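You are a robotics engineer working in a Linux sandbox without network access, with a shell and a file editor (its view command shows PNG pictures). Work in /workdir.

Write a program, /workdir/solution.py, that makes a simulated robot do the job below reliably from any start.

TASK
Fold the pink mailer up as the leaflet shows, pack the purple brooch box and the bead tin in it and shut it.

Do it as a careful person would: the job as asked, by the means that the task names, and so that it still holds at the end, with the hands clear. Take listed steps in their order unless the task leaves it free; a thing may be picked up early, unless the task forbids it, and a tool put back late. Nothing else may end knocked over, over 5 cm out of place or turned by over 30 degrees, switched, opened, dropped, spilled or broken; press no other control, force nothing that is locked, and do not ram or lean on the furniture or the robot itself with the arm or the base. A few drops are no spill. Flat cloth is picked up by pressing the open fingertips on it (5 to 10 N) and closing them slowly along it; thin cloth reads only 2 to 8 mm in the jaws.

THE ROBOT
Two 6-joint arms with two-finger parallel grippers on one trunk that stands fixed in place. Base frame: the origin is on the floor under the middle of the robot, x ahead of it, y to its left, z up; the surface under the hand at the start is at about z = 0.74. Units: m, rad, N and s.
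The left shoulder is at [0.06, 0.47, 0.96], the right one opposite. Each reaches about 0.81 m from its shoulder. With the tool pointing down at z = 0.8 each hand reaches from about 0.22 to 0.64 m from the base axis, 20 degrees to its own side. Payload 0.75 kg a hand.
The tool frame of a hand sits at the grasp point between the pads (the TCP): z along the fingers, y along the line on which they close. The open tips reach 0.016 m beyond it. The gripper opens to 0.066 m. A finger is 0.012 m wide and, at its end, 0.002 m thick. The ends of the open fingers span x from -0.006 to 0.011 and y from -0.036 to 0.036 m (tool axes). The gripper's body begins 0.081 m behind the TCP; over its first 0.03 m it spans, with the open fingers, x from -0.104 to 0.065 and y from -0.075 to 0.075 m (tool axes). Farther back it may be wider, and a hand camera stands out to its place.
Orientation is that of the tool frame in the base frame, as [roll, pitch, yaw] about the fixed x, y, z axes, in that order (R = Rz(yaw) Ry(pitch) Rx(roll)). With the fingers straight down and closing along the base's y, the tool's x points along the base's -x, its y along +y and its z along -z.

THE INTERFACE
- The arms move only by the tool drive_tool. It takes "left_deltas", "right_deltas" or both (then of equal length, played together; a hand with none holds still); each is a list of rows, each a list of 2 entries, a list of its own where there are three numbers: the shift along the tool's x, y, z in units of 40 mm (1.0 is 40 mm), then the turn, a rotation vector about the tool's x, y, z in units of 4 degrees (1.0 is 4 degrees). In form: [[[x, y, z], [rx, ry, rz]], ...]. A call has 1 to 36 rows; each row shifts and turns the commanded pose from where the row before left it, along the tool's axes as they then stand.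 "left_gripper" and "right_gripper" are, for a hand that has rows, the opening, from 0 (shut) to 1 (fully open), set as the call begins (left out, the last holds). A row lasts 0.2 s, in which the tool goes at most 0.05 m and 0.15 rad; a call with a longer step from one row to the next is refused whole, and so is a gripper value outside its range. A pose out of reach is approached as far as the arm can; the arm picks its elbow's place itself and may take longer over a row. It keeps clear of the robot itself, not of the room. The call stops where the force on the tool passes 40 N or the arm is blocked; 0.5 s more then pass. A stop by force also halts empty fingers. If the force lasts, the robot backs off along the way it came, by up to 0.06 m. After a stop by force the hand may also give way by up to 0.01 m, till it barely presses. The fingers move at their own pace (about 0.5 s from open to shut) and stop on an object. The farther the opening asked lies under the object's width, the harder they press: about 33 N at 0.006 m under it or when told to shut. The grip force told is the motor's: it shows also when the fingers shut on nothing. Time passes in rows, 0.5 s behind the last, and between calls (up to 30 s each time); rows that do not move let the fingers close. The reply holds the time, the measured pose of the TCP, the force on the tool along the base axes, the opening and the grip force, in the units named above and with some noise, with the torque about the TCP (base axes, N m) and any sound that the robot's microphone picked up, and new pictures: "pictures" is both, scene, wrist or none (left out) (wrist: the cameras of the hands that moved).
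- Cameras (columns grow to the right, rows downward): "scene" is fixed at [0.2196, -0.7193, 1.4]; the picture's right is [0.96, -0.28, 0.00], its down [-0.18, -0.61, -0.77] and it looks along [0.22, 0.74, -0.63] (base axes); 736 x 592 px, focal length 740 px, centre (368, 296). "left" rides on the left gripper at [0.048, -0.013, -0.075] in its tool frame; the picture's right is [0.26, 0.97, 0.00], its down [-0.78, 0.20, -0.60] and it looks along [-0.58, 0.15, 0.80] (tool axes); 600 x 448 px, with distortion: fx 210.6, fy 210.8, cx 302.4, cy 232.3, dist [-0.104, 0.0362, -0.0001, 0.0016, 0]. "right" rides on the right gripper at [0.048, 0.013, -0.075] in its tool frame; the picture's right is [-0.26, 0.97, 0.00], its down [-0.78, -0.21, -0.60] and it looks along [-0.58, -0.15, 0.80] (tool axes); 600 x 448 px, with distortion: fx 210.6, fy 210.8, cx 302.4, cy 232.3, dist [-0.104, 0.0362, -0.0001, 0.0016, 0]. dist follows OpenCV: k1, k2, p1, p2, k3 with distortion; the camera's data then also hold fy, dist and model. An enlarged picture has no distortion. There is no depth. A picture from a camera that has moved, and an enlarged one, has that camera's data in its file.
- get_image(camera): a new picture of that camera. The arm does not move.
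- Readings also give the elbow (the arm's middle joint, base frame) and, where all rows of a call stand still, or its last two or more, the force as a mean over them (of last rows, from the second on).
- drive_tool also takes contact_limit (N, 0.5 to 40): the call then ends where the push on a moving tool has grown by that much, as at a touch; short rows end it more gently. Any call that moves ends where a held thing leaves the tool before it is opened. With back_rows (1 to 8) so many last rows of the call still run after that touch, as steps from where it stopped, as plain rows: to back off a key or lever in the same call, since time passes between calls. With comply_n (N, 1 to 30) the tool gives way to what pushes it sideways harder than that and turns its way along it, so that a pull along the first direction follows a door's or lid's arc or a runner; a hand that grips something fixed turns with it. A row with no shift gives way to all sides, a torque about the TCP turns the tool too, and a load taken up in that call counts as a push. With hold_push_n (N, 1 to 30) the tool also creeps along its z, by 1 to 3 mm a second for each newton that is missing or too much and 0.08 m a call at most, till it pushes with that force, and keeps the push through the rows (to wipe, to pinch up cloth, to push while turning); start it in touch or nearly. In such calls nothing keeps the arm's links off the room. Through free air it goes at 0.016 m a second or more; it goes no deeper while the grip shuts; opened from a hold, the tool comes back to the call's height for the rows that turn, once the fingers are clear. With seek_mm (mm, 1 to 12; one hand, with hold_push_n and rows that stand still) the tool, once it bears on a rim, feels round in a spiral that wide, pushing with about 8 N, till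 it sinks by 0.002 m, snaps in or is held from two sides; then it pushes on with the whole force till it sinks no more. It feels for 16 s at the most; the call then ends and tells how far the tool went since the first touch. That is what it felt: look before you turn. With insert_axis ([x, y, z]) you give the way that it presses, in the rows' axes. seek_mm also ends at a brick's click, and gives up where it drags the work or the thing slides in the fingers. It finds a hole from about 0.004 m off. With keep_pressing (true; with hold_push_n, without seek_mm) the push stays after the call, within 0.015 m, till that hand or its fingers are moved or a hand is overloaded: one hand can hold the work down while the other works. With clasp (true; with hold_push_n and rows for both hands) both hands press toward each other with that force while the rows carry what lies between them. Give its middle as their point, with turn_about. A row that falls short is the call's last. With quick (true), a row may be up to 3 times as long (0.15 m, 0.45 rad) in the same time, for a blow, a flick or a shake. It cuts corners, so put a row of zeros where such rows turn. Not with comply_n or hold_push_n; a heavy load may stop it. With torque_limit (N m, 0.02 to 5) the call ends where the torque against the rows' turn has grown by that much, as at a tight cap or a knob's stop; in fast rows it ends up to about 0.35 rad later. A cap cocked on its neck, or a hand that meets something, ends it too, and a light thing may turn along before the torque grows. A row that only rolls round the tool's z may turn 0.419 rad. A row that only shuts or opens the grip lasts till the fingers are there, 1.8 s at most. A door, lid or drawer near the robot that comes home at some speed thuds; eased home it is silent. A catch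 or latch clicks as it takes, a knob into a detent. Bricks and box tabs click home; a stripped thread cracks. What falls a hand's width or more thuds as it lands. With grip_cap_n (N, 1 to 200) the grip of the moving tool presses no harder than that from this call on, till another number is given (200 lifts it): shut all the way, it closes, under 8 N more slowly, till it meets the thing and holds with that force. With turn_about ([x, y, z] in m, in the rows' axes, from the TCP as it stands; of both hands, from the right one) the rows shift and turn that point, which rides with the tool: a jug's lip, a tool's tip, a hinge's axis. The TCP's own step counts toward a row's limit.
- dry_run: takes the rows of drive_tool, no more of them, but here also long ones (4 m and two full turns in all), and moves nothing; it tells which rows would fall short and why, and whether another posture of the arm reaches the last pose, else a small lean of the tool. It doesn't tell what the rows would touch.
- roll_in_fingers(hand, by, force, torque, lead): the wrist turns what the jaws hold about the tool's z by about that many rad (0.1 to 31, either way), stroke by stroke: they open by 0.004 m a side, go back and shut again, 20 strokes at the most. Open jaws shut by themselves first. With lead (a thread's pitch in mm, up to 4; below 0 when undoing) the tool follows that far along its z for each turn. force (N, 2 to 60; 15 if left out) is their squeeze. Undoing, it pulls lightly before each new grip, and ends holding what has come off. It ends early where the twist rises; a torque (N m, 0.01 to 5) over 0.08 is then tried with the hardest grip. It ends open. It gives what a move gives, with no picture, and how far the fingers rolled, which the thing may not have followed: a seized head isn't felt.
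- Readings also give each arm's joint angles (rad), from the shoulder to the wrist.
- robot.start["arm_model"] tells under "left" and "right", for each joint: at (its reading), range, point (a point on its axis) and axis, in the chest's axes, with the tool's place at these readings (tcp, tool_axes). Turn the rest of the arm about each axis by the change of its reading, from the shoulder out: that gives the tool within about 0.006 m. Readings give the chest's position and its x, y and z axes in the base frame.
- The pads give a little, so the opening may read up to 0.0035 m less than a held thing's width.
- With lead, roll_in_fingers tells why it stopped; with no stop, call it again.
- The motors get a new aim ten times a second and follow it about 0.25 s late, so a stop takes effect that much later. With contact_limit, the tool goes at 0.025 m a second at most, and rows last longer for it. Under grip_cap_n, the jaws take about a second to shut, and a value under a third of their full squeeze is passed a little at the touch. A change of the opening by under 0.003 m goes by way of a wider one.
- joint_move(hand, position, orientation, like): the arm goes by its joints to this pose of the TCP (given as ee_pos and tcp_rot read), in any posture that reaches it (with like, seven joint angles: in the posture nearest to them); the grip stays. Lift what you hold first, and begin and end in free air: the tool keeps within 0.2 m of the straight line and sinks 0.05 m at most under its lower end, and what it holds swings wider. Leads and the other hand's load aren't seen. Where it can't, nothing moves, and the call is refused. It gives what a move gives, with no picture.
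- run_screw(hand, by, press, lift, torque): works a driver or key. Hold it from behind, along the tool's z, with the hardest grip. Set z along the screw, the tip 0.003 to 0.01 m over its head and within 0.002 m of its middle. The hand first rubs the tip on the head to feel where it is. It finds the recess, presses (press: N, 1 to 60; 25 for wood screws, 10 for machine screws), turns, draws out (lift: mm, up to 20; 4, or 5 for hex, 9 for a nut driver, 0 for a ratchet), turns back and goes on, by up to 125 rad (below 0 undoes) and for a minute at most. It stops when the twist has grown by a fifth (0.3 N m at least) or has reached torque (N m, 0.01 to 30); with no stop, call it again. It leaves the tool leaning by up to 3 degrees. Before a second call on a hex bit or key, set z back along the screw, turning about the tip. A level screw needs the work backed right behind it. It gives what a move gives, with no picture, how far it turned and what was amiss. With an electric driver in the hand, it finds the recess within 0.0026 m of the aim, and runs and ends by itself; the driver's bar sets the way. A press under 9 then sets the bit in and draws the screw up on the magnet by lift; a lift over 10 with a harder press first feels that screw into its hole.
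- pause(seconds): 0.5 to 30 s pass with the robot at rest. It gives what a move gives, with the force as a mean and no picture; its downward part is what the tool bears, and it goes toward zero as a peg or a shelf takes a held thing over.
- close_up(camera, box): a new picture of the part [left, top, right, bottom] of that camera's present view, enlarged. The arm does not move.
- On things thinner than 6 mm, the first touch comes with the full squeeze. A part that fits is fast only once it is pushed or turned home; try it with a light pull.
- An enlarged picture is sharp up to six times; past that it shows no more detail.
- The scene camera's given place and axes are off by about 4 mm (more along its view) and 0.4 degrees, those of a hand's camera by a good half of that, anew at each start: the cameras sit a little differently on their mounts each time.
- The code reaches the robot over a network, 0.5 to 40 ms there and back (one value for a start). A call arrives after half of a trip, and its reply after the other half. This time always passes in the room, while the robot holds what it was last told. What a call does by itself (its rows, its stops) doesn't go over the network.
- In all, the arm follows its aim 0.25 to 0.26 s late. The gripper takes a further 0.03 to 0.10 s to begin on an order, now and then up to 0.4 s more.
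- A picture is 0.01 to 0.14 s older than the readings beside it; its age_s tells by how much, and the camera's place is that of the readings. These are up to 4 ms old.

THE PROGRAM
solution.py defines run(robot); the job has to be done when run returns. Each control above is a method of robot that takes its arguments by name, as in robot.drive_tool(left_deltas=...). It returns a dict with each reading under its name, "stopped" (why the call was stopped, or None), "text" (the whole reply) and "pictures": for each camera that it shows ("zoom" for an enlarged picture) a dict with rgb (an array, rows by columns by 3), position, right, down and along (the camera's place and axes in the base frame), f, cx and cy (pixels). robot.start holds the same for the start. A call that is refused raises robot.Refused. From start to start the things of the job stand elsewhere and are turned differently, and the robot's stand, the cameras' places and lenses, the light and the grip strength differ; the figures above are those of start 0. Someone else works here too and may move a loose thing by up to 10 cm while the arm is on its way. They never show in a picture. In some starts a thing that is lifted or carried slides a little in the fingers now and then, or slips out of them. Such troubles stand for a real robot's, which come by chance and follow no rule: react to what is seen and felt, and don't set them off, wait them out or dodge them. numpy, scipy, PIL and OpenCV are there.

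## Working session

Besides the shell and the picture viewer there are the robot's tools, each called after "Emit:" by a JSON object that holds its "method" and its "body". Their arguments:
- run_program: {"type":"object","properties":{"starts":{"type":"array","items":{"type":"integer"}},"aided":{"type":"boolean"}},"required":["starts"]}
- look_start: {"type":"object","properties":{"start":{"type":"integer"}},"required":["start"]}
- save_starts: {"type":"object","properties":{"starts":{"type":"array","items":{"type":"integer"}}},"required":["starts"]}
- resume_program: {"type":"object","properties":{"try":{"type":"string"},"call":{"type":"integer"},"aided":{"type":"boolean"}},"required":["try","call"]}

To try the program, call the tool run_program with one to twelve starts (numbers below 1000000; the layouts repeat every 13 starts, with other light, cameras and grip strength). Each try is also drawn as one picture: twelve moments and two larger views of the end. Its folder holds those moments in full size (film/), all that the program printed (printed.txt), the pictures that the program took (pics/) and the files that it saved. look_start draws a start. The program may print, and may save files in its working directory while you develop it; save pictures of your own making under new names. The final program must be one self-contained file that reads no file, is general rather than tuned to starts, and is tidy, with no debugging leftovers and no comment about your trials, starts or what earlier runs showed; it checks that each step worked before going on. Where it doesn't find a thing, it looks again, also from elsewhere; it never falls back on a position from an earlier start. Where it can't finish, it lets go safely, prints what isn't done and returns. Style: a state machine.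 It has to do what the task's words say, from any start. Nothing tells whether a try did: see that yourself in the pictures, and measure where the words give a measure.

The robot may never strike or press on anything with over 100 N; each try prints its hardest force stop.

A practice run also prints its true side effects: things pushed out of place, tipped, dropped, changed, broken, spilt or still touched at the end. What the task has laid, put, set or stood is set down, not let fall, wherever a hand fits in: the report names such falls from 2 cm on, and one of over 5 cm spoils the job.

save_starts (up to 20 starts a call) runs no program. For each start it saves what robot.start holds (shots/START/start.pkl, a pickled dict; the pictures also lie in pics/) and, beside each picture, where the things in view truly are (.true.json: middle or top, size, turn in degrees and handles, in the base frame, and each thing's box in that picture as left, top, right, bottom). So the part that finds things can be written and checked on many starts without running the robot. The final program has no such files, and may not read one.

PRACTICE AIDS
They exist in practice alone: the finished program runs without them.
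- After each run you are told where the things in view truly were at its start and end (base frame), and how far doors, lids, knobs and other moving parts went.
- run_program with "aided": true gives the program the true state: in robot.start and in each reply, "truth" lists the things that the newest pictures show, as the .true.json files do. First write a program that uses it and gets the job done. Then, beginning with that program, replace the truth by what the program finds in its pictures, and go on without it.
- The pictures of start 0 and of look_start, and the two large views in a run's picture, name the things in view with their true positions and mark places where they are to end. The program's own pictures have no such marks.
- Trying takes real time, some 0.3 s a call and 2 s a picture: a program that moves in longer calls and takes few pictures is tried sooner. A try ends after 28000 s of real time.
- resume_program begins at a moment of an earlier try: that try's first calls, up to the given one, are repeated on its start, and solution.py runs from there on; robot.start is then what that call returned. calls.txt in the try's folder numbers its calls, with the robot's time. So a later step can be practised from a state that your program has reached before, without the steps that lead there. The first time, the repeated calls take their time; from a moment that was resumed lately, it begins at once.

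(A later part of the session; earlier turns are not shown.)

```bash
cd /workdir && ls && wc -l src/*.py dev/dev.py && cat src/p0_head.py src/p1_arms.py src/p2_mailer.py
```

```text
dev
mont.py
pics
runs
shots
solution.py
src
src_0300
start0
tab.py
v
  107 src/p0_head.py
  241 src/p1_arms.py
   68 src/p2_mailer.py
  295 src/p3_sight.py
  118 src/p4_moves.py
   97 src/p5_looks.py
  423 src/p6_steps.py
  136 src/p7_machine.py
   95 dev/dev.py
 1580 total
"""Fold the pink mailer, pack the brooch box and the bead tin in it, and shut it.

Lengths are in mm and angles in degrees, joint angles apart. Work on the mailer is planned in its
own frame: the origin is on the table under the middle of its floor, u runs to the robot's right,
v toward the lid and z up.
"""
from collections import Counter
from enum import Enum

import cv2
import numpy as np
from scipy.ndimage import gaussian_filter1d
from scipy.spatial import cKDTree
from scipy.spatial.transform import Rotation

U, V, Z = np.eye(3)
LEFT, RIGHT = -1, 1
SIDES = (LEFT, RIGHT)
NAME = {LEFT: "left", RIGHT: "right"}
TABLE = 740.0


class Trouble(Exception):
    """A step cannot be carried out."""


class Slip(Trouble):
    """What the jaws held has left them."""


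# ---------------------------------------------------------------- geometry

def sin(degrees):
    return np.sin(np.radians(degrees))


def cos(degrees):
    return np.cos(np.radians(degrees))


def unit(vector):
    return np.asarray(vector, float) / np.linalg.norm(vector)


def wrap(degrees, period=360):
    return (degrees + period / 2) % period - period / 2


def turn(axis, degrees):
    x, y, z = axis
    cross = np.array([[0, -z, y], [z, 0, -x], [-y, x, 0]])
    return np.eye(3) + sin(degrees) * cross + (1 - cos(degrees)) * cross @ cross


def place(point=(0, 0, 0), axes=np.eye(3)):
    pose = np.eye(4)
    pose[:3, :3], pose[:3, 3] = axes, point
    return pose


def about(point, axis, degrees):
    axes = turn(axis, degrees)
    return place(point - axes @ point, axes)


def nudge(change):
    """The pose for a shift and a rotation vector."""
    return place(change[:3], Rotation.from_rotvec(change[3:], degrees=True).as_matrix())


def apply(pose, points):
    return np.asarray(points, float) @ pose[:3, :3].T + pose[:3, 3]


def inverse(pose):
    return place(-pose[:3, :3].T @ pose[:3, 3], pose[:3, :3].T)


def rotation_vector(axes):
    return Rotation.from_matrix(axes).as_rotvec(degrees=True)


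def gap(a, b):
    """The distance and the angle between two poses."""
    angle = np.arccos(np.clip((np.sum(a[:3, :3] * b[:3, :3]) - 1) / 2, -1, 1))
    return np.linalg.norm(a[:3, 3] - b[:3, 3]), np.degrees(angle)


def blend(a, b, share):
    swing = nudge(np.r_[0, 0, 0, share * rotation_vector(a[:3, :3].T @ b[:3, :3])])
    return place(a[:3, 3] + share * (b[:3, 3] - a[:3, 3]), a[:3, :3] @ swing[:3, :3])


def on_table(x, y, yaw):
    return place((x, y, TABLE), turn(Z, yaw))


def coordinates(frame):
    return frame[0, 3], frame[1, 3], np.degrees(np.arctan2(frame[1, 0], frame[0, 0]))


def block(low, high, spacing=16):
    """Points that fill a box."""
    ranges = [np.linspace(a, b, int(np.ceil((b - a) / spacing)) + 1) for a, b in zip(low, high)]
    return np.stack(np.meshgrid(*ranges), -1).reshape(-1, len(low))


# ---------------------------------------------------------------- arms

JOINTS = [0, 1, 3, 4, 5, 6]
JOINT_STIFFNESS = np.array([70, 280, 250, 78, 45, 12.0])    # N m / rad
USUAL_JOINTS = np.radians([40, 25, 90, 20, 60, 0])
OPEN = 66.0
TIP = np.array([2.0, 0.0, 16.0])                            # between the fingertips, tool frame
HULL = np.vstack([block((-4, -35, -15), (8, 35, 16)), block((-18, -52, -55), (20, 52, -20)),
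                  block((-20, -72, -105), (20, 72, -70)), block((25, -25, -112), (65, 25, -78)),
                  block((-115, -24, -148), (-25, 24, -98), 24), block((-25, -25, -215), (25, 25, -105), 25)])


def tool(back, camera):
    """Tool axes for a hand whose wrist lies toward `back` and whose camera is toward `camera`."""
    z = -unit(back)
    x = unit(camera - z * (z @ camera))
    return np.c_[x, np.cross(z, x), z]


def finger(axes, toward, opening=OPEN):
    """The tip of the finger that stands toward a direction, in the tool frame."""
    return TIP + np.sign(axes[:, 1] @ toward) * opening / 2 * V


def at(point, axes, tip=TIP):
    return place(np.subtract(point, axes @ tip), axes)


class Hand:
    """One arm: its kinematics, its calibration and the aim that its motors have."""

    def __init__(self, side, start):
        self.name = NAME[side]
        model = start["arm_model"][self.name]
        chest = np.array(start["chest position"])
        self.zero = np.array(model["at"])[JOINTS]
        self.limits = np.array(model["range"])[JOINTS]
        self.points = 1000 * (np.array(model["point"])[JOINTS] + chest)
        self.axes = np.array([unit(model["axis"][j]) for j in JOINTS])
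        u, _, vt = np.linalg.svd(np.array(model["tool_axes"]).T)
        self.home = place(1000 * (model["tcp"] + chest), u @ vt)
        self.offsets = np.zeros(6)
        self.shift = np.zeros(3)
        self.mount = np.zeros(6)
        self.restart(start)

    def restart(self, reading):
        self.aim = self.pose_read(reading)
        self.joints = self.joints_read(reading)
        self.drift, self.bend = np.zeros(6), np.zeros(6)
        self.push = np.zeros(3)

    def chain(self, joints):
        """The tool's pose and the Jacobian at these joint angles."""
        axes, origin, points, directions = np.eye(3), np.zeros(3), [], []
        for point, axis, angle in zip(self.points, self.axes, np.degrees(joints - self.zero)):
            points.append(axes @ point + origin)
            directions.append(axes @ axis)
            swing = turn(axis, angle)
            origin, axes = origin + axes @ (point - swing @ point), axes @ swing
        pose = place(origin, axes) @ self.home
        return pose, np.c_[np.cross(directions, pose[:3, 3] - np.array(points)), directions].T

    def invert(self, pose, joints):
        scale = np.array([1e-3, 1e-3, 1e-3, 1, 1, 1])
        for _ in range(40):
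            now, jacobian = self.chain(joints)
            swing = np.radians(rotation_vector(pose[:3, :3] @ now[:3, :3].T))
            error, jacobian = scale * np.r_[pose[:3, 3] - now[:3, 3], swing], scale[:, None] * jacobian
            if np.abs(error).max() < 1e-5:
                return joints
            step = np.linalg.solve(jacobian.T @ jacobian + 1e-6 * np.eye(6), jacobian.T @ error)
            joints = joints + step * min(1, 0.4 / np.abs(step).max())
        raise Trouble(f"the {self.name} hand cannot reach its place")

    def pose_read(self, reading):
        axes = Rotation.from_euler("xyz", reading[self.name + "_tcp_rot"]).as_matrix()
        return place(1000 * np.array(reading[self.name + "_ee_pos"]), axes)

    def joints_read(self, reading):
        return self.invert(self.pose_read(reading), np.array(reading[self.name + "_joint angles"])[JOINTS])

    def pose(self, joints):
        """Where the tool truly is when the joints read so."""
        return place(self.shift) @ self.chain(joints + self.offsets)[0]

    def solve(self, pose, near):
        joints = self.invert(place(-self.shift) @ pose, near + self.offsets) - self.offsets
        if np.any(joints < self.limits[:, 0]) or np.any(joints > self.limits[:, 1]):
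            raise Trouble(f"the {self.name} arm cannot take the joint angles {np.degrees(joints).round()}")
        return joints

    def posture(self, pose):
        """The joints for a pose, with the wrist bent its usual way."""
        joints = self.invert(pose, USUAL_JOINTS)
        if joints[4] < 0:
            joints = joints * (1, 1, 1, 1, -1, 1) + (0, 0, 0, np.pi, 0, np.pi)
        return self.solve(pose, wrap(joints, 2 * np.pi))

    def between(self, start, end):
        """Joint angles on the straight way between two postures, a row apart."""
        count = 1
        while True:
            track = np.linspace(start, end, count + 1)
            poses = [self.pose(joints) for joints in track]
            size = max(np.max(np.divide(gap(a, b), (35, 7))) for a, b in zip(poses, poses[1:]))
            if size <= 1:
                return list(track[1:])
            count = int(count * size) + 1

    def routes(self, pose, detours):
        """Joint tracks to a pose: the straight one first, then ones that step aside at either end or both."""
        start, end = self.joints, self.posture(pose)
        yield [start] + self.between(start, end)
        for detour in detours:
            for ends in (start,), (end,), (start, end):
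                try:
                    stops = [start] + [self.solve(place(detour) @ self.pose(joints), joints) for joints in ends] + [end]
                except Trouble:
                    continue
                yield [start] + [joints for leg in zip(stops, stops[1:]) for joints in self.between(*leg)]

    def room(self, joints, obstacles):
        """The hand's distance from the obstacles, the table and the robot's stand."""
        x, y, z = apply(self.pose(joints), HULL).T
        stand = np.hypot(np.maximum(x - 180, 0), np.maximum(z - TABLE - 95, 0))
        return min(obstacles.query(np.c_[x, y, z], distance_upper_bound=40)[0].min(), z.min() - TABLE, stand.min())

    def freedom(self, joints):
        """The degrees to the nearest joint limit or to a straight wrist."""
        return np.degrees(min(np.abs(joints[:, None] - self.limits).min(), abs(joints[4])))

    def aim_at(self, joints, force):
        """The pose to command for these joints: ahead of them by sag, friction and the wanted push."""
        pose, jacobian = self.chain(joints)
        bend = jacobian.T @ np.r_[force, np.cross(pose[:3, :3] @ TIP, force)] / 1000 / JOINT_STIFFNESS
        self.drift = np.clip(self.drift + np.degrees(joints + bend - self.joints - self.bend) / 0.15, -1, 1)
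        self.joints, self.bend = joints, bend
        load = np.sin(joints[1] + 0.2)
        sag = np.array([0, -0.05 - 0.6 * load, 0.1, 0, -0.15, 0])
        friction = np.array([0.08, 0.5 + 0.7 * load, 0.35, 0.1, 0.2, 0.15])
        self.aim = self.chain(joints + bend + np.radians(sag + friction * self.drift))[0]
        return self.aim


def divide(legs, step, swing):
    """Cuts legs, a pair of poses a hand, into equally many pieces and gives the pose after each."""
    count = max(1, int(np.ceil(np.max(np.array([gap(*leg) for leg in legs.values()]) / (step, swing)) - 0.01)))
    return {side: [blend(*leg, k / count) for k in range(1, count + 1)] for side, leg in legs.items()}


def row(start, end):
    step = inverse(start) @ end
    return [(step[:3, 3] / 40).tolist(), (rotation_vector(step[:3, :3]) / 4).tolist()]


class Arms:
    """Moves both hands. Poses and pushes are given in `frame`, in dicts by side."""

    def __init__(self, robot):
        self.robot = robot
        self.reading = robot.start
        self.hands = {side: Hand(side, robot.start) for side in SIDES}
        self.frame = np.eye(4)

    def wanted(self, side):
        hand = self.hands[side]
        return inverse(self.frame) @ hand.pose(hand.joints)

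    def reached(self, side):
        hand = self.hands[side]
        return inverse(self.frame) @ hand.pose(hand.joints_read(self.reading))

    def width(self, side):
        return 1000 * self.reading[NAME[side] + "_width"]

    def move(self, paths, step=20, swing=7, **options):
        """Goes in straight lines from pose to pose, at most `step` mm and `swing` degrees a row."""
        paths = {side: path if isinstance(path, list) else [path] for side, path in paths.items()}
        tracks = {side: [self.hands[side].joints] for side in paths}
        for index in range(max(map(len, paths.values()))):
            legs = {side: (self.hands[side].pose(tracks[side][-1]), self.frame @ path[min(index, len(path) - 1)])
                    for side, path in paths.items()}
            for side, poses in divide(legs, step, swing).items():
                for pose in poses:
                    tracks[side].append(self.hands[side].solve(pose, tracks[side][-1]))
        self.play({side: track[1:] for side, track in tracks.items()}, **options)

    def travel(self, poses, obstacles, **options):
        """Goes by the joints through free air, making a detour where obstacles are near the way."""
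        tracks = {}
        for side, pose in poses.items():
            hand, other = self.hands[side], self.hands[-side]
            others = [other.pose(other.joints)] if -side not in poses else [self.frame @ poses[-side]]
            tree = cKDTree(np.vstack([obstacles] + [apply(pose, HULL) for pose in others]))
            tracks[side], best = None, -np.inf
            for track in hand.routes(self.frame @ pose, [self.frame[:3, :3] @ way * size for size in (50, 110)
                                                         for way in (Z, (side, -0.3, 0.5), (side / 2, -1, 0.3))]):
                room = np.array([hand.room(joints, tree) for joints in track])
                tips = np.array([apply(hand.pose(joints), TIP) for joints in track])
                needed = [room[end] + 0.15 * np.linalg.norm(tips - tips[end], axis=1) for end in (0, -1)]
                spare = np.min(room - np.minimum(np.min(needed, 0), 25))
                if spare > best + 2:
                    tracks[side], best = track[1:], spare
                if spare > -2:
                    break
        self.play(tracks, **options)

    def play(self, tracks, push=None, grip=None, stay=0, **options):
        """Sends joint tracks; a push lasts till another is given."""
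        aims = {side: [self.hands[side].aim] for side in tracks}
        length = max(map(len, tracks.values())) + stay
        before = {side: self.hands[side].push for side in tracks}
        for side, force in (push or {}).items():
            self.hands[side].push = self.frame[:3, :3] @ force
        for index in range(length):
            share, legs = min(1, (index + 1) / min(3, length)), {}
            for side, track in tracks.items():
                hand = self.hands[side]
                force = before[side] + share * (hand.push - before[side])
                legs[side] = aims[side][-1], hand.aim_at(track[min(index, len(track) - 1)], force)
            for side, poses in divide(legs, 48, 8.3).items():
                aims[side] += poses
        rows = {side: [row(*leg) for leg in zip(poses, poses[1:])] for side, poses in aims.items()}
        options.update({NAME[side] + "_gripper": opening / OPEN for side, opening in (grip or {}).items()})
        for first in range(0, max(map(len, rows.values())), 36):
            deltas = {NAME[side] + "_deltas": rows[side][first:first + 36] for side in rows}
            try:
                self.reading = self.robot.drive_tool(**deltas, **options)
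                stopped = self.reading["stopped"]
            except self.robot.Refused as refusal:
                stopped = str(refusal)
            if stopped:
                for side in rows:
                    self.hands[side].restart(self.reading)
                raise (Slip if "left the tool" in stopped else Trouble)(stopped)

    def wait(self, seconds):
        self.reading = self.robot.pause(seconds=seconds)


# ---------------------------------------------------------------- the mailer

CARD = 2.8
HALF_WIDTH, HALF_DEPTH, WALL = 98.3, 61.5, 61.0
EAR_ROOT, EAR_TIP = 95.0, 153.0
TOP_ROOT, INNER_ROOT, INNER_TIP = 159.3, 166.2, 226.2
LID_ROOT, TUCK_ROOT, TUCK_TIP = 122.7, 241.8, 297.3
WING_ROOT, WING_TIP = 86.5, 139.5


def mirrored(half):
    return half + [(-u, v) for u, v in half[::-1]]


def panels():
    """Each panel's parent, a point of its crease, the way it lies from there, and its outline."""
    table = {
        "floor": (None, (0, 0), V, mirrored([(HALF_WIDTH, -HALF_DEPTH), (HALF_WIDTH, HALF_DEPTH)])),
        "front": ("floor", (0, -HALF_DEPTH), -V,
                  mirrored([(4, -113), (9, -117), (11, -122.5), (EAR_ROOT, -122.5), (EAR_ROOT, -HALF_DEPTH)])),
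        "back": ("floor", (0, HALF_DEPTH), V, mirrored([(EAR_ROOT, HALF_DEPTH), (EAR_ROOT, LID_ROOT)])),
        "lid": ("back", (0, LID_ROOT), V, mirrored([(WING_ROOT, LID_ROOT), (WING_ROOT, TUCK_ROOT)])),
        "tuck": ("lid", (0, TUCK_ROOT), V,
                 mirrored([(82.8, TUCK_ROOT), (83, 274.5), (81.4, 283), (76.5, 290.6), (69.3, 296), (61, TUCK_TIP)])),
    }
    ear = [(EAR_ROOT, 64), (EAR_TIP, 68.6), (EAR_TIP, 104.6), (128, 118.3), (EAR_ROOT, 120.5)]
    halves = {
        "wing": ("lid", WING_ROOT, [(WING_ROOT, 124.5), (96, 126.3), (104.6, 130.8), (113.4, 138), (122, 147.8),
                                    (130.9, 161.2), (WING_TIP, 175), (WING_TIP, 218), (WING_ROOT, 235.8)]),
        "back ear": ("back", EAR_ROOT, ear),
        "front ear": ("front", EAR_ROOT, [(u, -v) for u, v in ear]),
        "outer": ("floor", HALF_WIDTH, [(HALF_WIDTH, -63), (TOP_ROOT, -63), (TOP_ROOT, 63), (HALF_WIDTH, 63)]),
        "top": ("outer", TOP_ROOT, [(TOP_ROOT, -59), (INNER_ROOT, -58.7), (INNER_ROOT, 58.7), (TOP_ROOT, 59)]),
        "inner": ("top", INNER_ROOT, [(INNER_ROOT, -58.7), (INNER_TIP, -55.9), (INNER_TIP, 55.9), (INNER_ROOT, 58.7)]),
    }
    for side in SIDES:
        for name, (parent, root, outline) in halves.items():
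            table[name, side] = ((parent, side) if parent in halves else parent, (side * root, 0), side * U,
                                 [(side * u, v) for u, v in outline])
    return table


PANELS = panels()
CREASES = [name for name in PANELS if name != "floor"]


def filling(outline, spacing):
    """Points in the middle of the card that fill a panel."""
    outline = np.array(outline, np.float32)
    points = block(outline.min(0), outline.max(0), spacing)
    inside = [cv2.pointPolygonTest(outline, point, True) > -1 for point in points.tolist()]
    return np.c_[points[inside], np.full(sum(inside), CARD / 2)]


FILLING = {name: filling(outline, 9) for name, (_, _, _, outline) in PANELS.items()}


def folded(angles):
    """The pose of each panel in the mailer's frame; a panel's own frame is that of the flat blank."""
    poses = {}
    for name, (parent, root, way, _) in PANELS.items():
        if parent is None:
            poses[name] = np.eye(4)
        else:
            poses[name] = poses[parent] @ about(np.r_[root, CARD / 2], np.cross(way, Z), angles.get(name, 0))
    return poses
```

```bash
cd /workdir && cat src/p3_sight.py
```

```text
# ---------------------------------------------------------------- pictures

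TABLE_TOP = block((200, -480, TABLE), (580, 600, TABLE), 15)


def ramp(value, low, high):
    return np.clip((value - low) / (high - low), 0, 1)


def pose_told(picture):
    return place(1000 * np.array(picture["position"]), np.c_[picture["right"], picture["down"], picture["along"]])


class Camera:
    """A camera's mount, on a hand or in the room, and how far it truly sits from there."""

    def __init__(self, name, start, hand=None):
        self.name, self.hand, self.error = name, hand, np.zeros(6)
        self.mount = pose_told(start["pictures"][name])
        if hand:
            self.mount = inverse(hand.pose_read(start)) @ self.mount


class View:
    """A picture, with a vote by colour for each pixel: 1 for a thing, -1 against it, 0 where it may be hidden."""

    def __init__(self, camera, picture):
        self.camera, hand = camera, camera.hand
        self.joints = hand and hand.invert(pose_told(picture) @ inverse(camera.mount), hand.joints)
        self.focus = np.array([picture["f"], picture.get("fy", picture["f"])])
        self.centre = np.array([picture["cx"], picture["cy"]]) - 0.5
        self.distortion = np.array(picture.get("dist", np.zeros(5)), float)
        rgb = cv2.GaussianBlur(picture["rgb"].astype(np.float32), (0, 0), 0.6)
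        red, green, blue = np.log(rgb + 8).transpose(2, 0, 1)
        self.size, self.shade, self.rosiness = np.array(red.shape[::-1]), green, rgb @ np.float32([1, -2, 1])
        bright, hue, glare = rgb.max(2), red + blue - 2 * green, ramp(green, np.log(225), np.log(255))
        table = sample((green - blue) * (bright > 90) * (hue < 0.05), self.project(TABLE_TOP[None]))
        yellow = green - blue - (np.median(table[table > 0.07]) if np.sum(table > 0.07) > 20 else 0.22)
        purple = ramp(-yellow, 0.43, 0.53) * ramp(blue - red, -0.15, -0.05) * ramp(hue, 0.3, 0.5)
        pink = ramp(hue + 0.13 * glare, 0.1, 0.2) * ramp(bright, 65, 95) * (1 - purple)
        wood = ramp(yellow, -0.11, -0.06) * ramp(bright, 50, 70) * (1 - pink)
        pale = ramp(bright, 110, 140) * (1 - pink) * (1 - wood) * (1 - purple)
        purple *= ramp(bright, 35, 55)
        self.votes = {"mailer": pink - wood - pale * (1 - glare), "brooch box": purple - wood - pink - pale,
                      "bead tin": pale - wood - pink - purple}

    def pose(self):
        carrier = self.camera.hand.pose(self.joints) if self.camera.hand else np.eye(4)
        return carrier @ self.camera.mount @ nudge(self.camera.error)

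    def project(self, points):
        """Pixels of points in the base frame; what lies behind the camera comes out far off the picture."""
        local = apply(inverse(self.pose()), points)
        depth = np.maximum(local[..., 2], 0.3 * np.abs(local[..., :2]).max(-1) + 1)
        x, y = local[..., 0] / depth, local[..., 1] / depth
        k1, k2, p1, p2, k3 = self.distortion
        square = x * x + y * y
        gain = 1 + square * (k1 + square * (k2 + square * k3)) + 2 * (p1 * y + p2 * x)
        return np.stack([x * gain + p2 * square, y * gain + p1 * square], -1) * self.focus + self.centre

    def rays(self, pixels):
        """The directions of pixels in the base frame, scaled to a depth of 1."""
        flat = cv2.undistortPoints(((pixels - self.centre) / self.focus)[:, None], np.eye(3), self.distortion)[:, 0]
        return np.c_[flat, np.ones(len(flat))] @ self.pose()[:3, :3].T

    def vote(self, thing, points):
        return sample(self.votes[thing], self.project(points))


def sample(image, pixels):
    return cv2.remap(image, pixels.astype(np.float32), None, cv2.INTER_LINEAR)


# ---------------------------------------------------------------- fitting the mailer to pictures

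def stencil(outline):
    """A mask of a panel with a pixel to the millimetre, and the place of its first pixel."""
    corner = np.floor(np.min(outline, 0)) - 2
    mask = np.zeros(np.int32(np.max(outline, 0) - corner + 3)[::-1], np.uint8)
    return cv2.fillPoly(mask, [np.int32(16 * (outline - corner))], 1, shift=4) > 0, corner


def rim(outline, spacing=6):
    """Points along a panel's edges, each with the edge's direction, anticlockwise."""
    outline = np.array(outline, np.float32)
    outline = outline if cv2.contourArea(outline, True) > 0 else outline[::-1]
    points = []
    for start, end in zip(outline, np.roll(outline, -1, 0)):
        count = int(np.linalg.norm(end - start) / spacing)
        points += [np.r_[start + (end - start) * (k + 0.5) / count, 0, unit(end - start), 0] for k in range(count)]
    return np.array(points)


STENCILS = {name: stencil(outline) for name, (_, _, _, outline) in PANELS.items()}
RIMS = {name: rim(outline) for name, (_, _, _, outline) in PANELS.items()}


def cast(eye, rays, name, pose):
    """The depth at which each ray meets a panel's near face, infinite where it misses."""
    mask, corner = STENCILS[name]
    eye, (along_u, along_v, along_z) = apply(inverse(pose), eye), np.float32(pose[:3, :3].T) @ rays
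    depth = np.float32(CARD * (eye[2] > 0) - eye[2]) / (along_z + np.float32(1e-7))
    column = np.clip(depth * along_u + np.float32(eye[0] - corner[0] + 0.5), 0, mask.shape[1] - 1).astype(np.int32)
    line = np.clip(depth * along_v + np.float32(eye[1] - corner[1] + 0.5), 0, mask.shape[0] - 1).astype(np.int32)
    return np.where(mask[line, column] & (depth > 0), depth, np.float32(np.inf))


def standing(frame, angles):
    return {name: frame @ pose for name, pose in folded(angles).items()}


class Outline:
    """The mailer's edges against what lies behind it, found in one view within `reach` pixels of where expected."""

    def __init__(self, view, poses, reach):
        eye = view.pose()[:3, 3]
        self.view = view
        self.points = {name: RIMS[name][:, :3] + Z * CARD * (apply(inverse(pose), eye)[2] > 0)
                       for name, pose in poses.items()}
        points = self.placed(poses)
        ways = np.vstack([RIMS[name][:, 3:] @ pose[:3, :3].T for name, pose in poses.items()])
        outward = np.vstack([np.cross(RIMS[name][:, 3:], Z) @ pose[:3, :3].T for name, pose in poses.items()])
        pixels = view.project(points)
        normals = (view.project(points + ways) - pixels)[:, ::-1] * (1, -1)
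        spread = np.sum(normals * (view.project(points + outward) - pixels), 1) / (np.sum(normals ** 2, 1) + 1e-9)
        normals *= (np.sign(spread) / (np.linalg.norm(normals, axis=1) + 1e-9))[:, None]

        def covered(offset):
            rays = np.float32(view.rays(np.clip(pixels + offset * normals, 0, view.size)).T)
            return np.any([cast(eye, rays, name, pose) < np.inf for name, pose in poses.items()], 0)

        free = ~covered(1.5) & ~covered(5) & covered(-3) & np.all((pixels > 4) & (pixels < view.size - 5), 1)
        steps = np.arange(-reach - 4, reach + 4.1, 0.5)
        lines = pixels[:, None] + steps[:, None] * normals[:, None]
        votes, each = sample(view.votes["mailer"], lines), np.arange(len(pixels))
        slope = -gaussian_filter1d(sample(view.rosiness, lines), 1.5, axis=1, order=1)
        best = 8 + np.argmax((slope * (np.roll(votes, 6, 1) > 0.3))[:, 8:-8], 1)
        before, peak, after = (slope[each, best + k] for k in (-1, 0, 1))
        offset = steps[best] + 0.25 * np.clip((before - after) / np.minimum(before - 2 * peak + after, -1e-9), -2, 2)
        self.found = free & (votes[each, best - 6] > 0.3) & (votes[each, best + 8] < -0.3)
        self.expected = np.sum(free & (np.abs(votes[:, [4, -5]]).min(1) > 0.3))
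        self.edges, self.normals = (pixels + offset[:, None] * normals)[self.found], normals[self.found]

    def placed(self, poses):
        return np.vstack([apply(pose, self.points[name]) for name, pose in poses.items()])

    def misses(self, poses):
        return np.sum((self.view.project(self.placed(poses)[self.found]) - self.edges) * self.normals, 1)


def fit_outlines(views, model, spreads, reaches):
    """Fits changes, each expected within its spread, so that the panels that model(changes) gives lie on the
    edges seen. Gives the changes and, by view, how many edge points agree and how many should."""
    changes, prior = np.zeros(len(spreads)), np.diag(np.power(spreads, -2.0))

    def misses(changes):
        poses = model(changes)
        return np.concatenate([outline.misses(poses) for outline in outlines])

    for reach in reaches:
        poses = model(changes)
        outlines = [Outline(view, poses, reach) for view in views]
        now, step = misses(changes), 0 * changes
        slopes = np.transpose([(misses(changes + small) - now) / 0.05 for small in 0.05 * np.eye(len(changes))])
        for scale in np.geomspace(reach, max(0.7, reach / 6), 8):
            weighted = slopes.T / (4 * scale ** 2 + 4 * (now + slopes @ step) ** 2)
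            step = -np.linalg.solve(weighted @ slopes + prior, weighted @ now + prior @ changes)
        changes = changes + step
    poses = model(changes)
    return changes, np.array([(np.sum(np.abs(outline.misses(poses)) < 2), outline.expected) for outline in outlines]).T


def moved(frame, change):
    return frame @ place((change[0], change[1], 0), turn(Z, change[2]))


def search_place(views, frame, angles, distance, swing, step=10):
    """The place near `frame` at which most of the mailer's panels would be seen pink."""
    points = np.vstack([apply(pose, FILLING[name]) for name, pose in folded(angles).items()])[::9]
    shifts = block((-distance, -distance, 0), (distance, distance, 0), step)
    best, most = frame, -np.inf
    for yaw in block([-swing], [swing], step / 2.5)[:, 0]:
        trials = apply(frame, shifts[:, None] + points @ turn(Z, yaw).T)
        scores = sum(view.vote("mailer", trials).sum(1) for view in views)
        if scores.max() > most:
            best, most = moved(frame, (*shifts[scores.argmax(), :2], yaw)), scores.max()
    return best


def calibrate(cameras, views, frame):
    """Fits the arms' joint offsets, the cameras' mounts and the blank's place to views of the flat blank."""
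    hands = [camera.hand for camera in cameras if camera.hand]

    def model(changes):
        for camera, error in zip(cameras, changes[3:21].reshape(3, 6)):
            camera.error = error
        for hand, errors in zip(hands, changes[21:].reshape(2, 9)):
            hand.offsets, hand.shift = np.radians(errors[:6]), errors[6:]
        return standing(moved(frame, changes), {})

    spreads = [[20, 20, 5]] + [[2.5] * 3 + [0.25] * 3 if camera.hand else [4, 4, 6, 0.4, 0.4, 0.4] for camera in cameras]
    spreads += [[0.6, 0.6, 1, 3, 3, 3, 6, 6, 2]] * 2
    changes, (agreeing, expected) = fit_outlines(views, model, np.concatenate(spreads), (30, 22, 15, 10, 6, 4, 3))
    return moved(frame, changes), agreeing / (expected + 5)


class Judge:
    """Scores shapes of the mailer: they should cover the pink pixels, and each panel should be of one shade."""

    def __init__(self, views, frame):
        self.bundles, self.depths = [], {}
        for view in views:
            eye = view.pose()[:3, 3]
            middle = apply(frame, (0, 40, 70)) - eye
            pixels = block((1, 1), view.size - 2, max(3.5, 3.5 * view.focus[0] / np.linalg.norm(middle)))
            rays = view.rays(pixels)
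            votes, shades = (np.nan_to_num(image[tuple(np.int32(pixels + 0.5).T[::-1])])
                             for image in (view.votes["mailer"], view.shade))
            near = np.linalg.norm(np.cross(rays, middle), axis=1) < 270 * np.linalg.norm(rays, axis=1)
            keep = near & (np.abs(votes) > 0.3)
            self.bundles.append((eye, np.float32(rays[keep].T.copy()), votes[keep], shades[keep]))

    def layers(self, name, pose):
        if name not in self.depths or not np.array_equal(self.depths[name][0], pose):
            self.depths[name] = pose, [cast(eye, rays, name, pose) for eye, rays, _, _ in self.bundles]
        return self.depths[name][1]

    def score(self, poses):
        total = 0
        for depths, (_, _, votes, shades) in zip(zip(*[self.layers(*item) for item in poses.items()]), self.bundles):
            depths = np.array(depths)
            covered = depths.min(0) < np.inf
            pink = covered & (votes > 0)
            labels, shades = depths[:, pink].argmin(0), shades[pink]
            means = np.bincount(labels, shades) / (np.bincount(labels) + 1e-9)
            total += votes[covered].sum() - np.minimum(((shades - means[labels]) / 0.45) ** 2, 0.8).sum()
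        return total


def flap(side, outer, roll):
    """The angles of a side flap's three creases, `roll` being the sum of the upper two."""
    top = np.interp(roll, (0, 80, 180), (0, 45, 82))
    return {("outer", side): outer, ("top", side): top, ("inner", side): roll - top}


def shapes(part):
    """The angles that are tried for a crease, or for all of a side flap."""
    if part[0] == "outer":
        return [flap(part[1], outer, roll) for outer in range(0, 91, 15) for roll in range(0, 181, 20)]
    low, high = {"back": (0, 105), "front": (0, 110), "lid": (-25, 95)}.get(part, (-20, 110))
    return [{part: angle} for angle in range(low, high + 1, 5 if part in ("back", "lid") else 10)]


def fit_mailer(views, frame, angles, parts):
    """Improves a guess at the mailer's place and shape, of which `parts` may be far off.
    Gives place, angles and the share of the edges that agree."""
    judge = Judge(views, frame)

    def model(changes):
        return standing(moved(frame, changes), {name: angles[name] + by for name, by in zip(CREASES, changes[3:])})

    for reaches in (16, 10), (6, 3, 3):
        for part in parts:
            trials = [angles] + [{**angles, **shape} for shape in shapes(part)]
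            scores = [judge.score(standing(frame, trial)) for trial in trials]
            angles = trials[np.argmax(scores)] if max(scores) > scores[0] + 20 else angles
        spreads = [8, 8, 3] + [8 if name in parts or ("outer", name[1]) in parts else 2 for name in CREASES]
        changes, (agreeing, expected) = fit_outlines(views, model, spreads, reaches)
        frame, angles = moved(frame, changes), {name: angles[name] + by for name, by in zip(CREASES, changes[3:])}
    return frame, angles, agreeing.sum() / (expected.sum() + 10)


# ---------------------------------------------------------------- finding the things to pack

THINGS = {"brooch box": (54, 75, (2, 18)), "bead tin": (46, 62, (17,))}    # width, length, heights of its colour


def search_thing(views, thing, low, high, step, level=0):
    """The pose, with its length along y, at which a thing's top fits the votes best, and how well, up to 1."""
    width, length, heights = THINGS[thing]
    x, y = np.meshgrid(*[np.arange(a - 50, b + 50, step) for a, b in zip(low, high)], indexing="ij")
    votes = np.array([np.min([view.vote(thing, np.dstack([x, y, 0 * x + TABLE + level + z])) for z in heights], 0)
                      for view in views])
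    votes = np.float32(votes.sum(0) / np.maximum(1, np.abs(votes).sum(0)))
    margin = int(50 / step)
    patch, best, most = step * np.dstack(np.mgrid[-margin:margin + 1, -margin:margin + 1]), None, -np.inf
    for yaw in np.arange(0, 180, 2 * step):
        beyond = np.max(np.abs(patch @ turn(Z, yaw)[:2, :2]) - (width / 2, length / 2), 2)
        bands = [np.float32(ramp(way * beyond, 0, step) * (np.abs(beyond) < 9)) for way in (-1, 1)]
        inside, around = [cv2.matchTemplate(votes, band / band.sum(), cv2.TM_CCORR) for band in bands]
        scores = (inside - around) / 4 + np.minimum(inside, -around) / 2
        if scores.max() > most:
            index, most = tuple(np.add(np.unravel_index(scores.argmax(), scores.shape), margin)), scores.max()
            best = place((x[index], y[index], TABLE + level), turn(Z, yaw))
    return best, most
```

```bash
cd /workdir && cat src/p4_moves.py src/p5_looks.py
```

```text
# ---------------------------------------------------------------- ways of handling card

NO_PUSH = np.zeros(3)


def leaning(side, lean, toward_lid=0):
    """The direction from fingertips to wrist, leaning outward and turned toward the lid."""
    return np.array([side * sin(lean) * cos(toward_lid), sin(lean) * sin(toward_lid), cos(lean)])


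def sweep(start, end, step=15):
    return np.linspace(start, end, int(np.ceil(abs(end - start) / step)) + 1)[1:]


class Folder:
    """The moves that the steps of the job are made of."""

    def __init__(self, robot):
        self.arms = Arms(robot)
        self.angles = {name: 0.0 for name in CREASES}

    def tip(self, side, tip=TIP):
        return apply(self.arms.reached(side), tip)

    def card(self):
        return np.vstack([apply(pose, FILLING[name]) for name, pose in standing(self.arms.frame, self.angles).items()])

    def travel(self, poses, **options):
        self.arms.travel(poses, self.card(), **options)

    def shift(self, side, by, **options):
        return self.arms.move({side: place(by) @ self.arms.wanted(side)}, **options)

    def rise(self, *sides, height=90):
        """Lets go of any push and takes the fingertips straight up."""
        poses = {side: self.arms.wanted(side) for side in sides}
        paths = {side: place(Z * max(0, height - apply(pose, TIP)[2])) @ pose for side, pose in poses.items()}
        self.arms.move(paths, step=30, push={side: NO_PUSH for side in sides})

    def land(self, side, spot, axes, level, tip=TIP):
        """Comes down on a surface at about this level and tells where it was met."""
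        self.arms.move({side: at((*spot, level + 7), axes, tip)}, push={side: NO_PUSH})
        self.arms.move({side: at((*spot, level - 1), axes, tip)}, step=4, push={side: -3 * Z}, stay=1)
        return self.tip(side, tip)[2]

    def hold(self, side, spot, back, force=16, entry=(0, 0, 75), level=CARD + 2.5, camera=Z):
        """Pins the mailer to the table with the fingertips."""
        axes = tool(back, camera)
        self.travel({side: at(np.r_[spot, level] + entry, axes)}, grip={side: 0})
        level = self.land(side, spot, axes, level)
        self.arms.move({side: at((*spot, level), axes)}, push={side: -force * Z}, stay=2)

    def let_go(self, side, by=(0, 0, 80)):
        self.shift(side, 8 * Z, push={side: NO_PUSH})
        self.shift(side, by)

    def work(self, side, path, push, bracing=1.0, **options):
        """Moves one hand against the card while the other, which holds the mailer, braces against its push."""
        arms, path = self.arms, path if isinstance(path, list) else [path]
        held, brace = arms.wanted(-side), np.r_[-bracing * push[:2], arms.hands[-side].push[2]]
        for _ in range(4):
            try:
                return arms.move({side: path, -side: held}, push={side: push, -side: brace}, **options)
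            except Slip:
                path = path[np.argmin([gap(pose, arms.reached(side))[0] for pose in path]):]
        raise Trouble("the card keeps slipping from the fingers")

    def insist(self, side, ways, rounds, most=16):
        """Keeps a hand at its place along some directions, against the card's spring, while a crease gives."""
        arms = self.arms
        for _ in range(rounds):
            off = self.tip(side) - apply(arms.wanted(side), TIP)
            push = arms.frame[:3, :3].T @ arms.hands[side].push - 0.3 * sum(way * (way @ off) for way in ways)
            arms.move({side: arms.wanted(side)}, push={side: push * min(1, most / np.linalg.norm(push))}, stay=2)

    def pry(self, side, root, way, length, camera, top, force=6):
        """Lifts a flat flap by the friction of a fingertip on its edge, till it keeps some of the bend."""
        axes = tool(way * sin(6) + Z * cos(6), camera)
        tip = finger(axes, way)

        def along(angle):
            return way * cos(angle) + Z * sin(angle)

        def on_arc(angle, radius=length):
            return at(root + radius * along(angle) + level * Z, axes, tip)

        def on_edge(angle):
            return (self.tip(side, tip) - root - level * Z) @ along(angle) > length - 6

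        for margin in 7, 10, 13:
            outside = root + way * (length + margin)
            self.travel({side: at(outside + 70 * Z, axes, tip)}, grip={side: OPEN})
            level = self.land(side, outside[:2], axes, 1.5, tip) - 0.6
            self.work(side, on_arc(0, length + 2), -2 * way - 4 * Z, bracing=0, step=3)
            self.work(side, on_arc(0, length - 1), -(force + 2) * way - 5 * Z, bracing=0.3, stay=3)
            angle = 0
            while on_edge(angle) and angle < top:
                self.work(side, [on_arc(step) for step in sweep(angle, angle + top / 2, 6)],
                          -force * along(angle + top / 4), bracing=0.7, step=9)
                angle += top / 2
            if on_edge(angle):
                self.arms.wait(3)
                return self.work(side, on_arc(top - 8, length + 16), NO_PUSH)
            self.note(f'pry slipped at {angle}')
            self.work(side, on_arc(max(angle, 15), length + 16), NO_PUSH)
        raise Trouble("the edge of a flap slips from the fingertip")

    def scoop(self, side, root, way, length, axes, depth=15, level=7):
        """Slides the lower finger under a raised edge; gives the poses that carry it round the crease."""
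        tip = finger(axes, way)

        def on_arc(angle, radius=length - depth):
            return at(root + radius * (way * cos(angle) + Z * sin(angle)) + level * cos(angle) * Z, axes, tip)

        self.travel({side: place(45 * Z) @ on_arc(0, length + 16)}, grip={side: OPEN})
        self.arms.move({side: on_arc(0, length + 8)}, step=12)
        self.arms.move({side: on_arc(0)}, step=6)
        return on_arc
# ---------------------------------------------------------------- looking

SURVEY = [((125, -40, 190), (0.35, -0.35, 1), V), ((150, 40, 110), leaning(1, 45), V),
          ((150, 100, 90), leaning(1, 40, -30), U), ((150, 130, 110), leaning(1, 25, 20), U),
          ((120, 140, 120), leaning(1, 20, 30), -V), ((150, 20, 100), leaning(1, 48, -12), -V),
          ((130, 20, 130), leaning(1, 12, -50), -V), ((160, 0, 120), leaning(1, 20, -40), U),
          ((270, -20, 190), (0.2, -0.2, 1), V + U)]    # fingertips, way to the wrist, way to the camera


class Watcher(Folder):
    """Keeps track of the mailer and of the things to pack."""

    def __init__(self, robot):
        super().__init__(robot)
        self.cameras = {side: Camera(NAME[side], robot.start, hand) for side, hand in self.arms.hands.items()}
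        self.scene = Camera("scene", robot.start)
        self.views = [View(camera, robot.start["pictures"][camera.name]) for camera in (self.scene, *self.cameras.values())]
        self.whole_scene = self.views[0]

    def view(self, camera):
        return View(camera, self.arms.robot.get_image(camera=camera.name)["pictures"][camera.name])

    def close_view(self):
        """The part of the scene that the mailer can fill, enlarged."""
        room = np.vstack([block((-250, -140, 0), (250, 310, 0), 500), block((-150, -20, 300), (150, 160, 300), 500)])
        pixels = np.clip(self.whole_scene.project(apply(self.arms.frame, room)), 0, self.whole_scene.size)
        box = np.r_[pixels.min(0), pixels.max(0)].astype(int).tolist()
        if min(box[2] - box[0], box[3] - box[1]) < 60:
            return self.view(self.scene)
        return View(self.scene, self.arms.robot.close_up(camera="scene", box=box)["pictures"]["zoom"])

    def square(self):
        """A frame near the mailer's in which both hands reach well, given in the mailer's."""
        x, y, yaw = coordinates(self.arms.frame)
        return inverse(self.arms.frame) @ on_table(np.clip(x, 290, 440), np.clip(y / 2, -50, 50), np.clip(yaw, -98, -82))

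    def survey(self):
        """Finds the flat blank, views it from many sides and calibrates arms and cameras on it."""
        for side, hand in self.arms.hands.items():
            hand.offsets, hand.shift, self.cameras[side].error = np.zeros(6), np.zeros(3), np.zeros(6)
        self.arms.frame = search_place(self.views, on_table(340, 50, -90), {}, 220, 60, 20)
        x, y, _ = coordinates(self.arms.frame)
        frame, views = inverse(self.arms.frame) @ on_table(np.clip(x, 290, 340), np.clip(y / 3, -35, 35), -90), []
        for tip, back, camera in SURVEY:
            poses = {side: frame @ at(np.multiply(tip, flip), tool(np.multiply(back, flip), camera * flip))
                     for side in SIDES for flip in [(side, 1, 1)]}
            self.travel(poses, grip={side: OPEN for side in SIDES}, stay=2)
            views += [self.view(camera) for camera in self.cameras.values()]
        self.views = [self.view(self.scene)] + views[-4:]
        views.append(self.close_view())
        frame = search_place(views[::3], self.arms.frame, {}, 30, 10, 8)
        self.arms.frame, shares = calibrate([self.scene, *self.cameras.values()], views, frame)
        self.note(f'survey {np.round(shares, 2).tolist()}', False)
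        if np.sort(shares)[2] < 0.55:
            raise Trouble("the views of the blank do not agree")

    def aside(self, outward=125, height=220):
        """Takes the hands out of the way, to where their cameras see the mailer."""
        poses = {side: self.square() @ at((side * outward, -75, height), tool((side * 0.35, -0.45, 1), V)) for side in SIDES}
        self.travel(poses, grip={side: OPEN for side in SIDES}, stay=1)

    def locked(self, side):
        return self.angles["outer", side] > 80 and self.angles["top", side] + self.angles["inner", side] > 160

    def look(self):
        """Measures the mailer's place and all its creases; where they aren't found, again from elsewhere."""
        loose = [side for side in SIDES if not self.locked(side)]
        parts = ["back", "front"] * (len(loose) == 2) + ["lid", "tuck"]
        parts += [(name, side) for name in ("outer", "wing") for side in SIDES]
        parts += [(name, side) for name in ("back ear", "front ear") for side in loose]
        for outward, height in (125, 220), (200, 250), (150, 290):
            self.aside(outward, height)
            self.views = [self.close_view()] + [self.view(camera) for camera in self.cameras.values()]
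            fits = []
            for distance, swing, step in (0, 0, 8), (40, 12, 8), (140, 40, 14):
                frame = search_place(self.views, self.arms.frame, self.angles, distance, swing, step)
                fits.append(fit_mailer(self.views, frame, self.angles, parts))
                if fits[-1][2] > 0.82:
                    break
            frame, angles, share = max(fits, key=lambda fit: fit[2])
            self.fitted(frame, angles, [fit[2] for fit in fits])
            if share > 0.4:
                self.arms.frame, self.angles = frame, angles
            if share > 0.7:
                return
        raise Trouble("the mailer is not to be seen as it should be")

    def find(self, thing):
        """A thing's pose on the table or in the mailer, from the last views or else from new ones."""
        for outward in None, 280, 380, 200:
            if outward:
                self.aside(outward, 250)
                self.views = [self.view(camera) for camera in (self.scene, *self.cameras.values())]
            pose, score = search_thing(self.views, thing, (190, -520), (600, 640), 3)
            if score > 0.42:
                return pose
        raise Trouble(f"the {thing} is not to be seen")
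```

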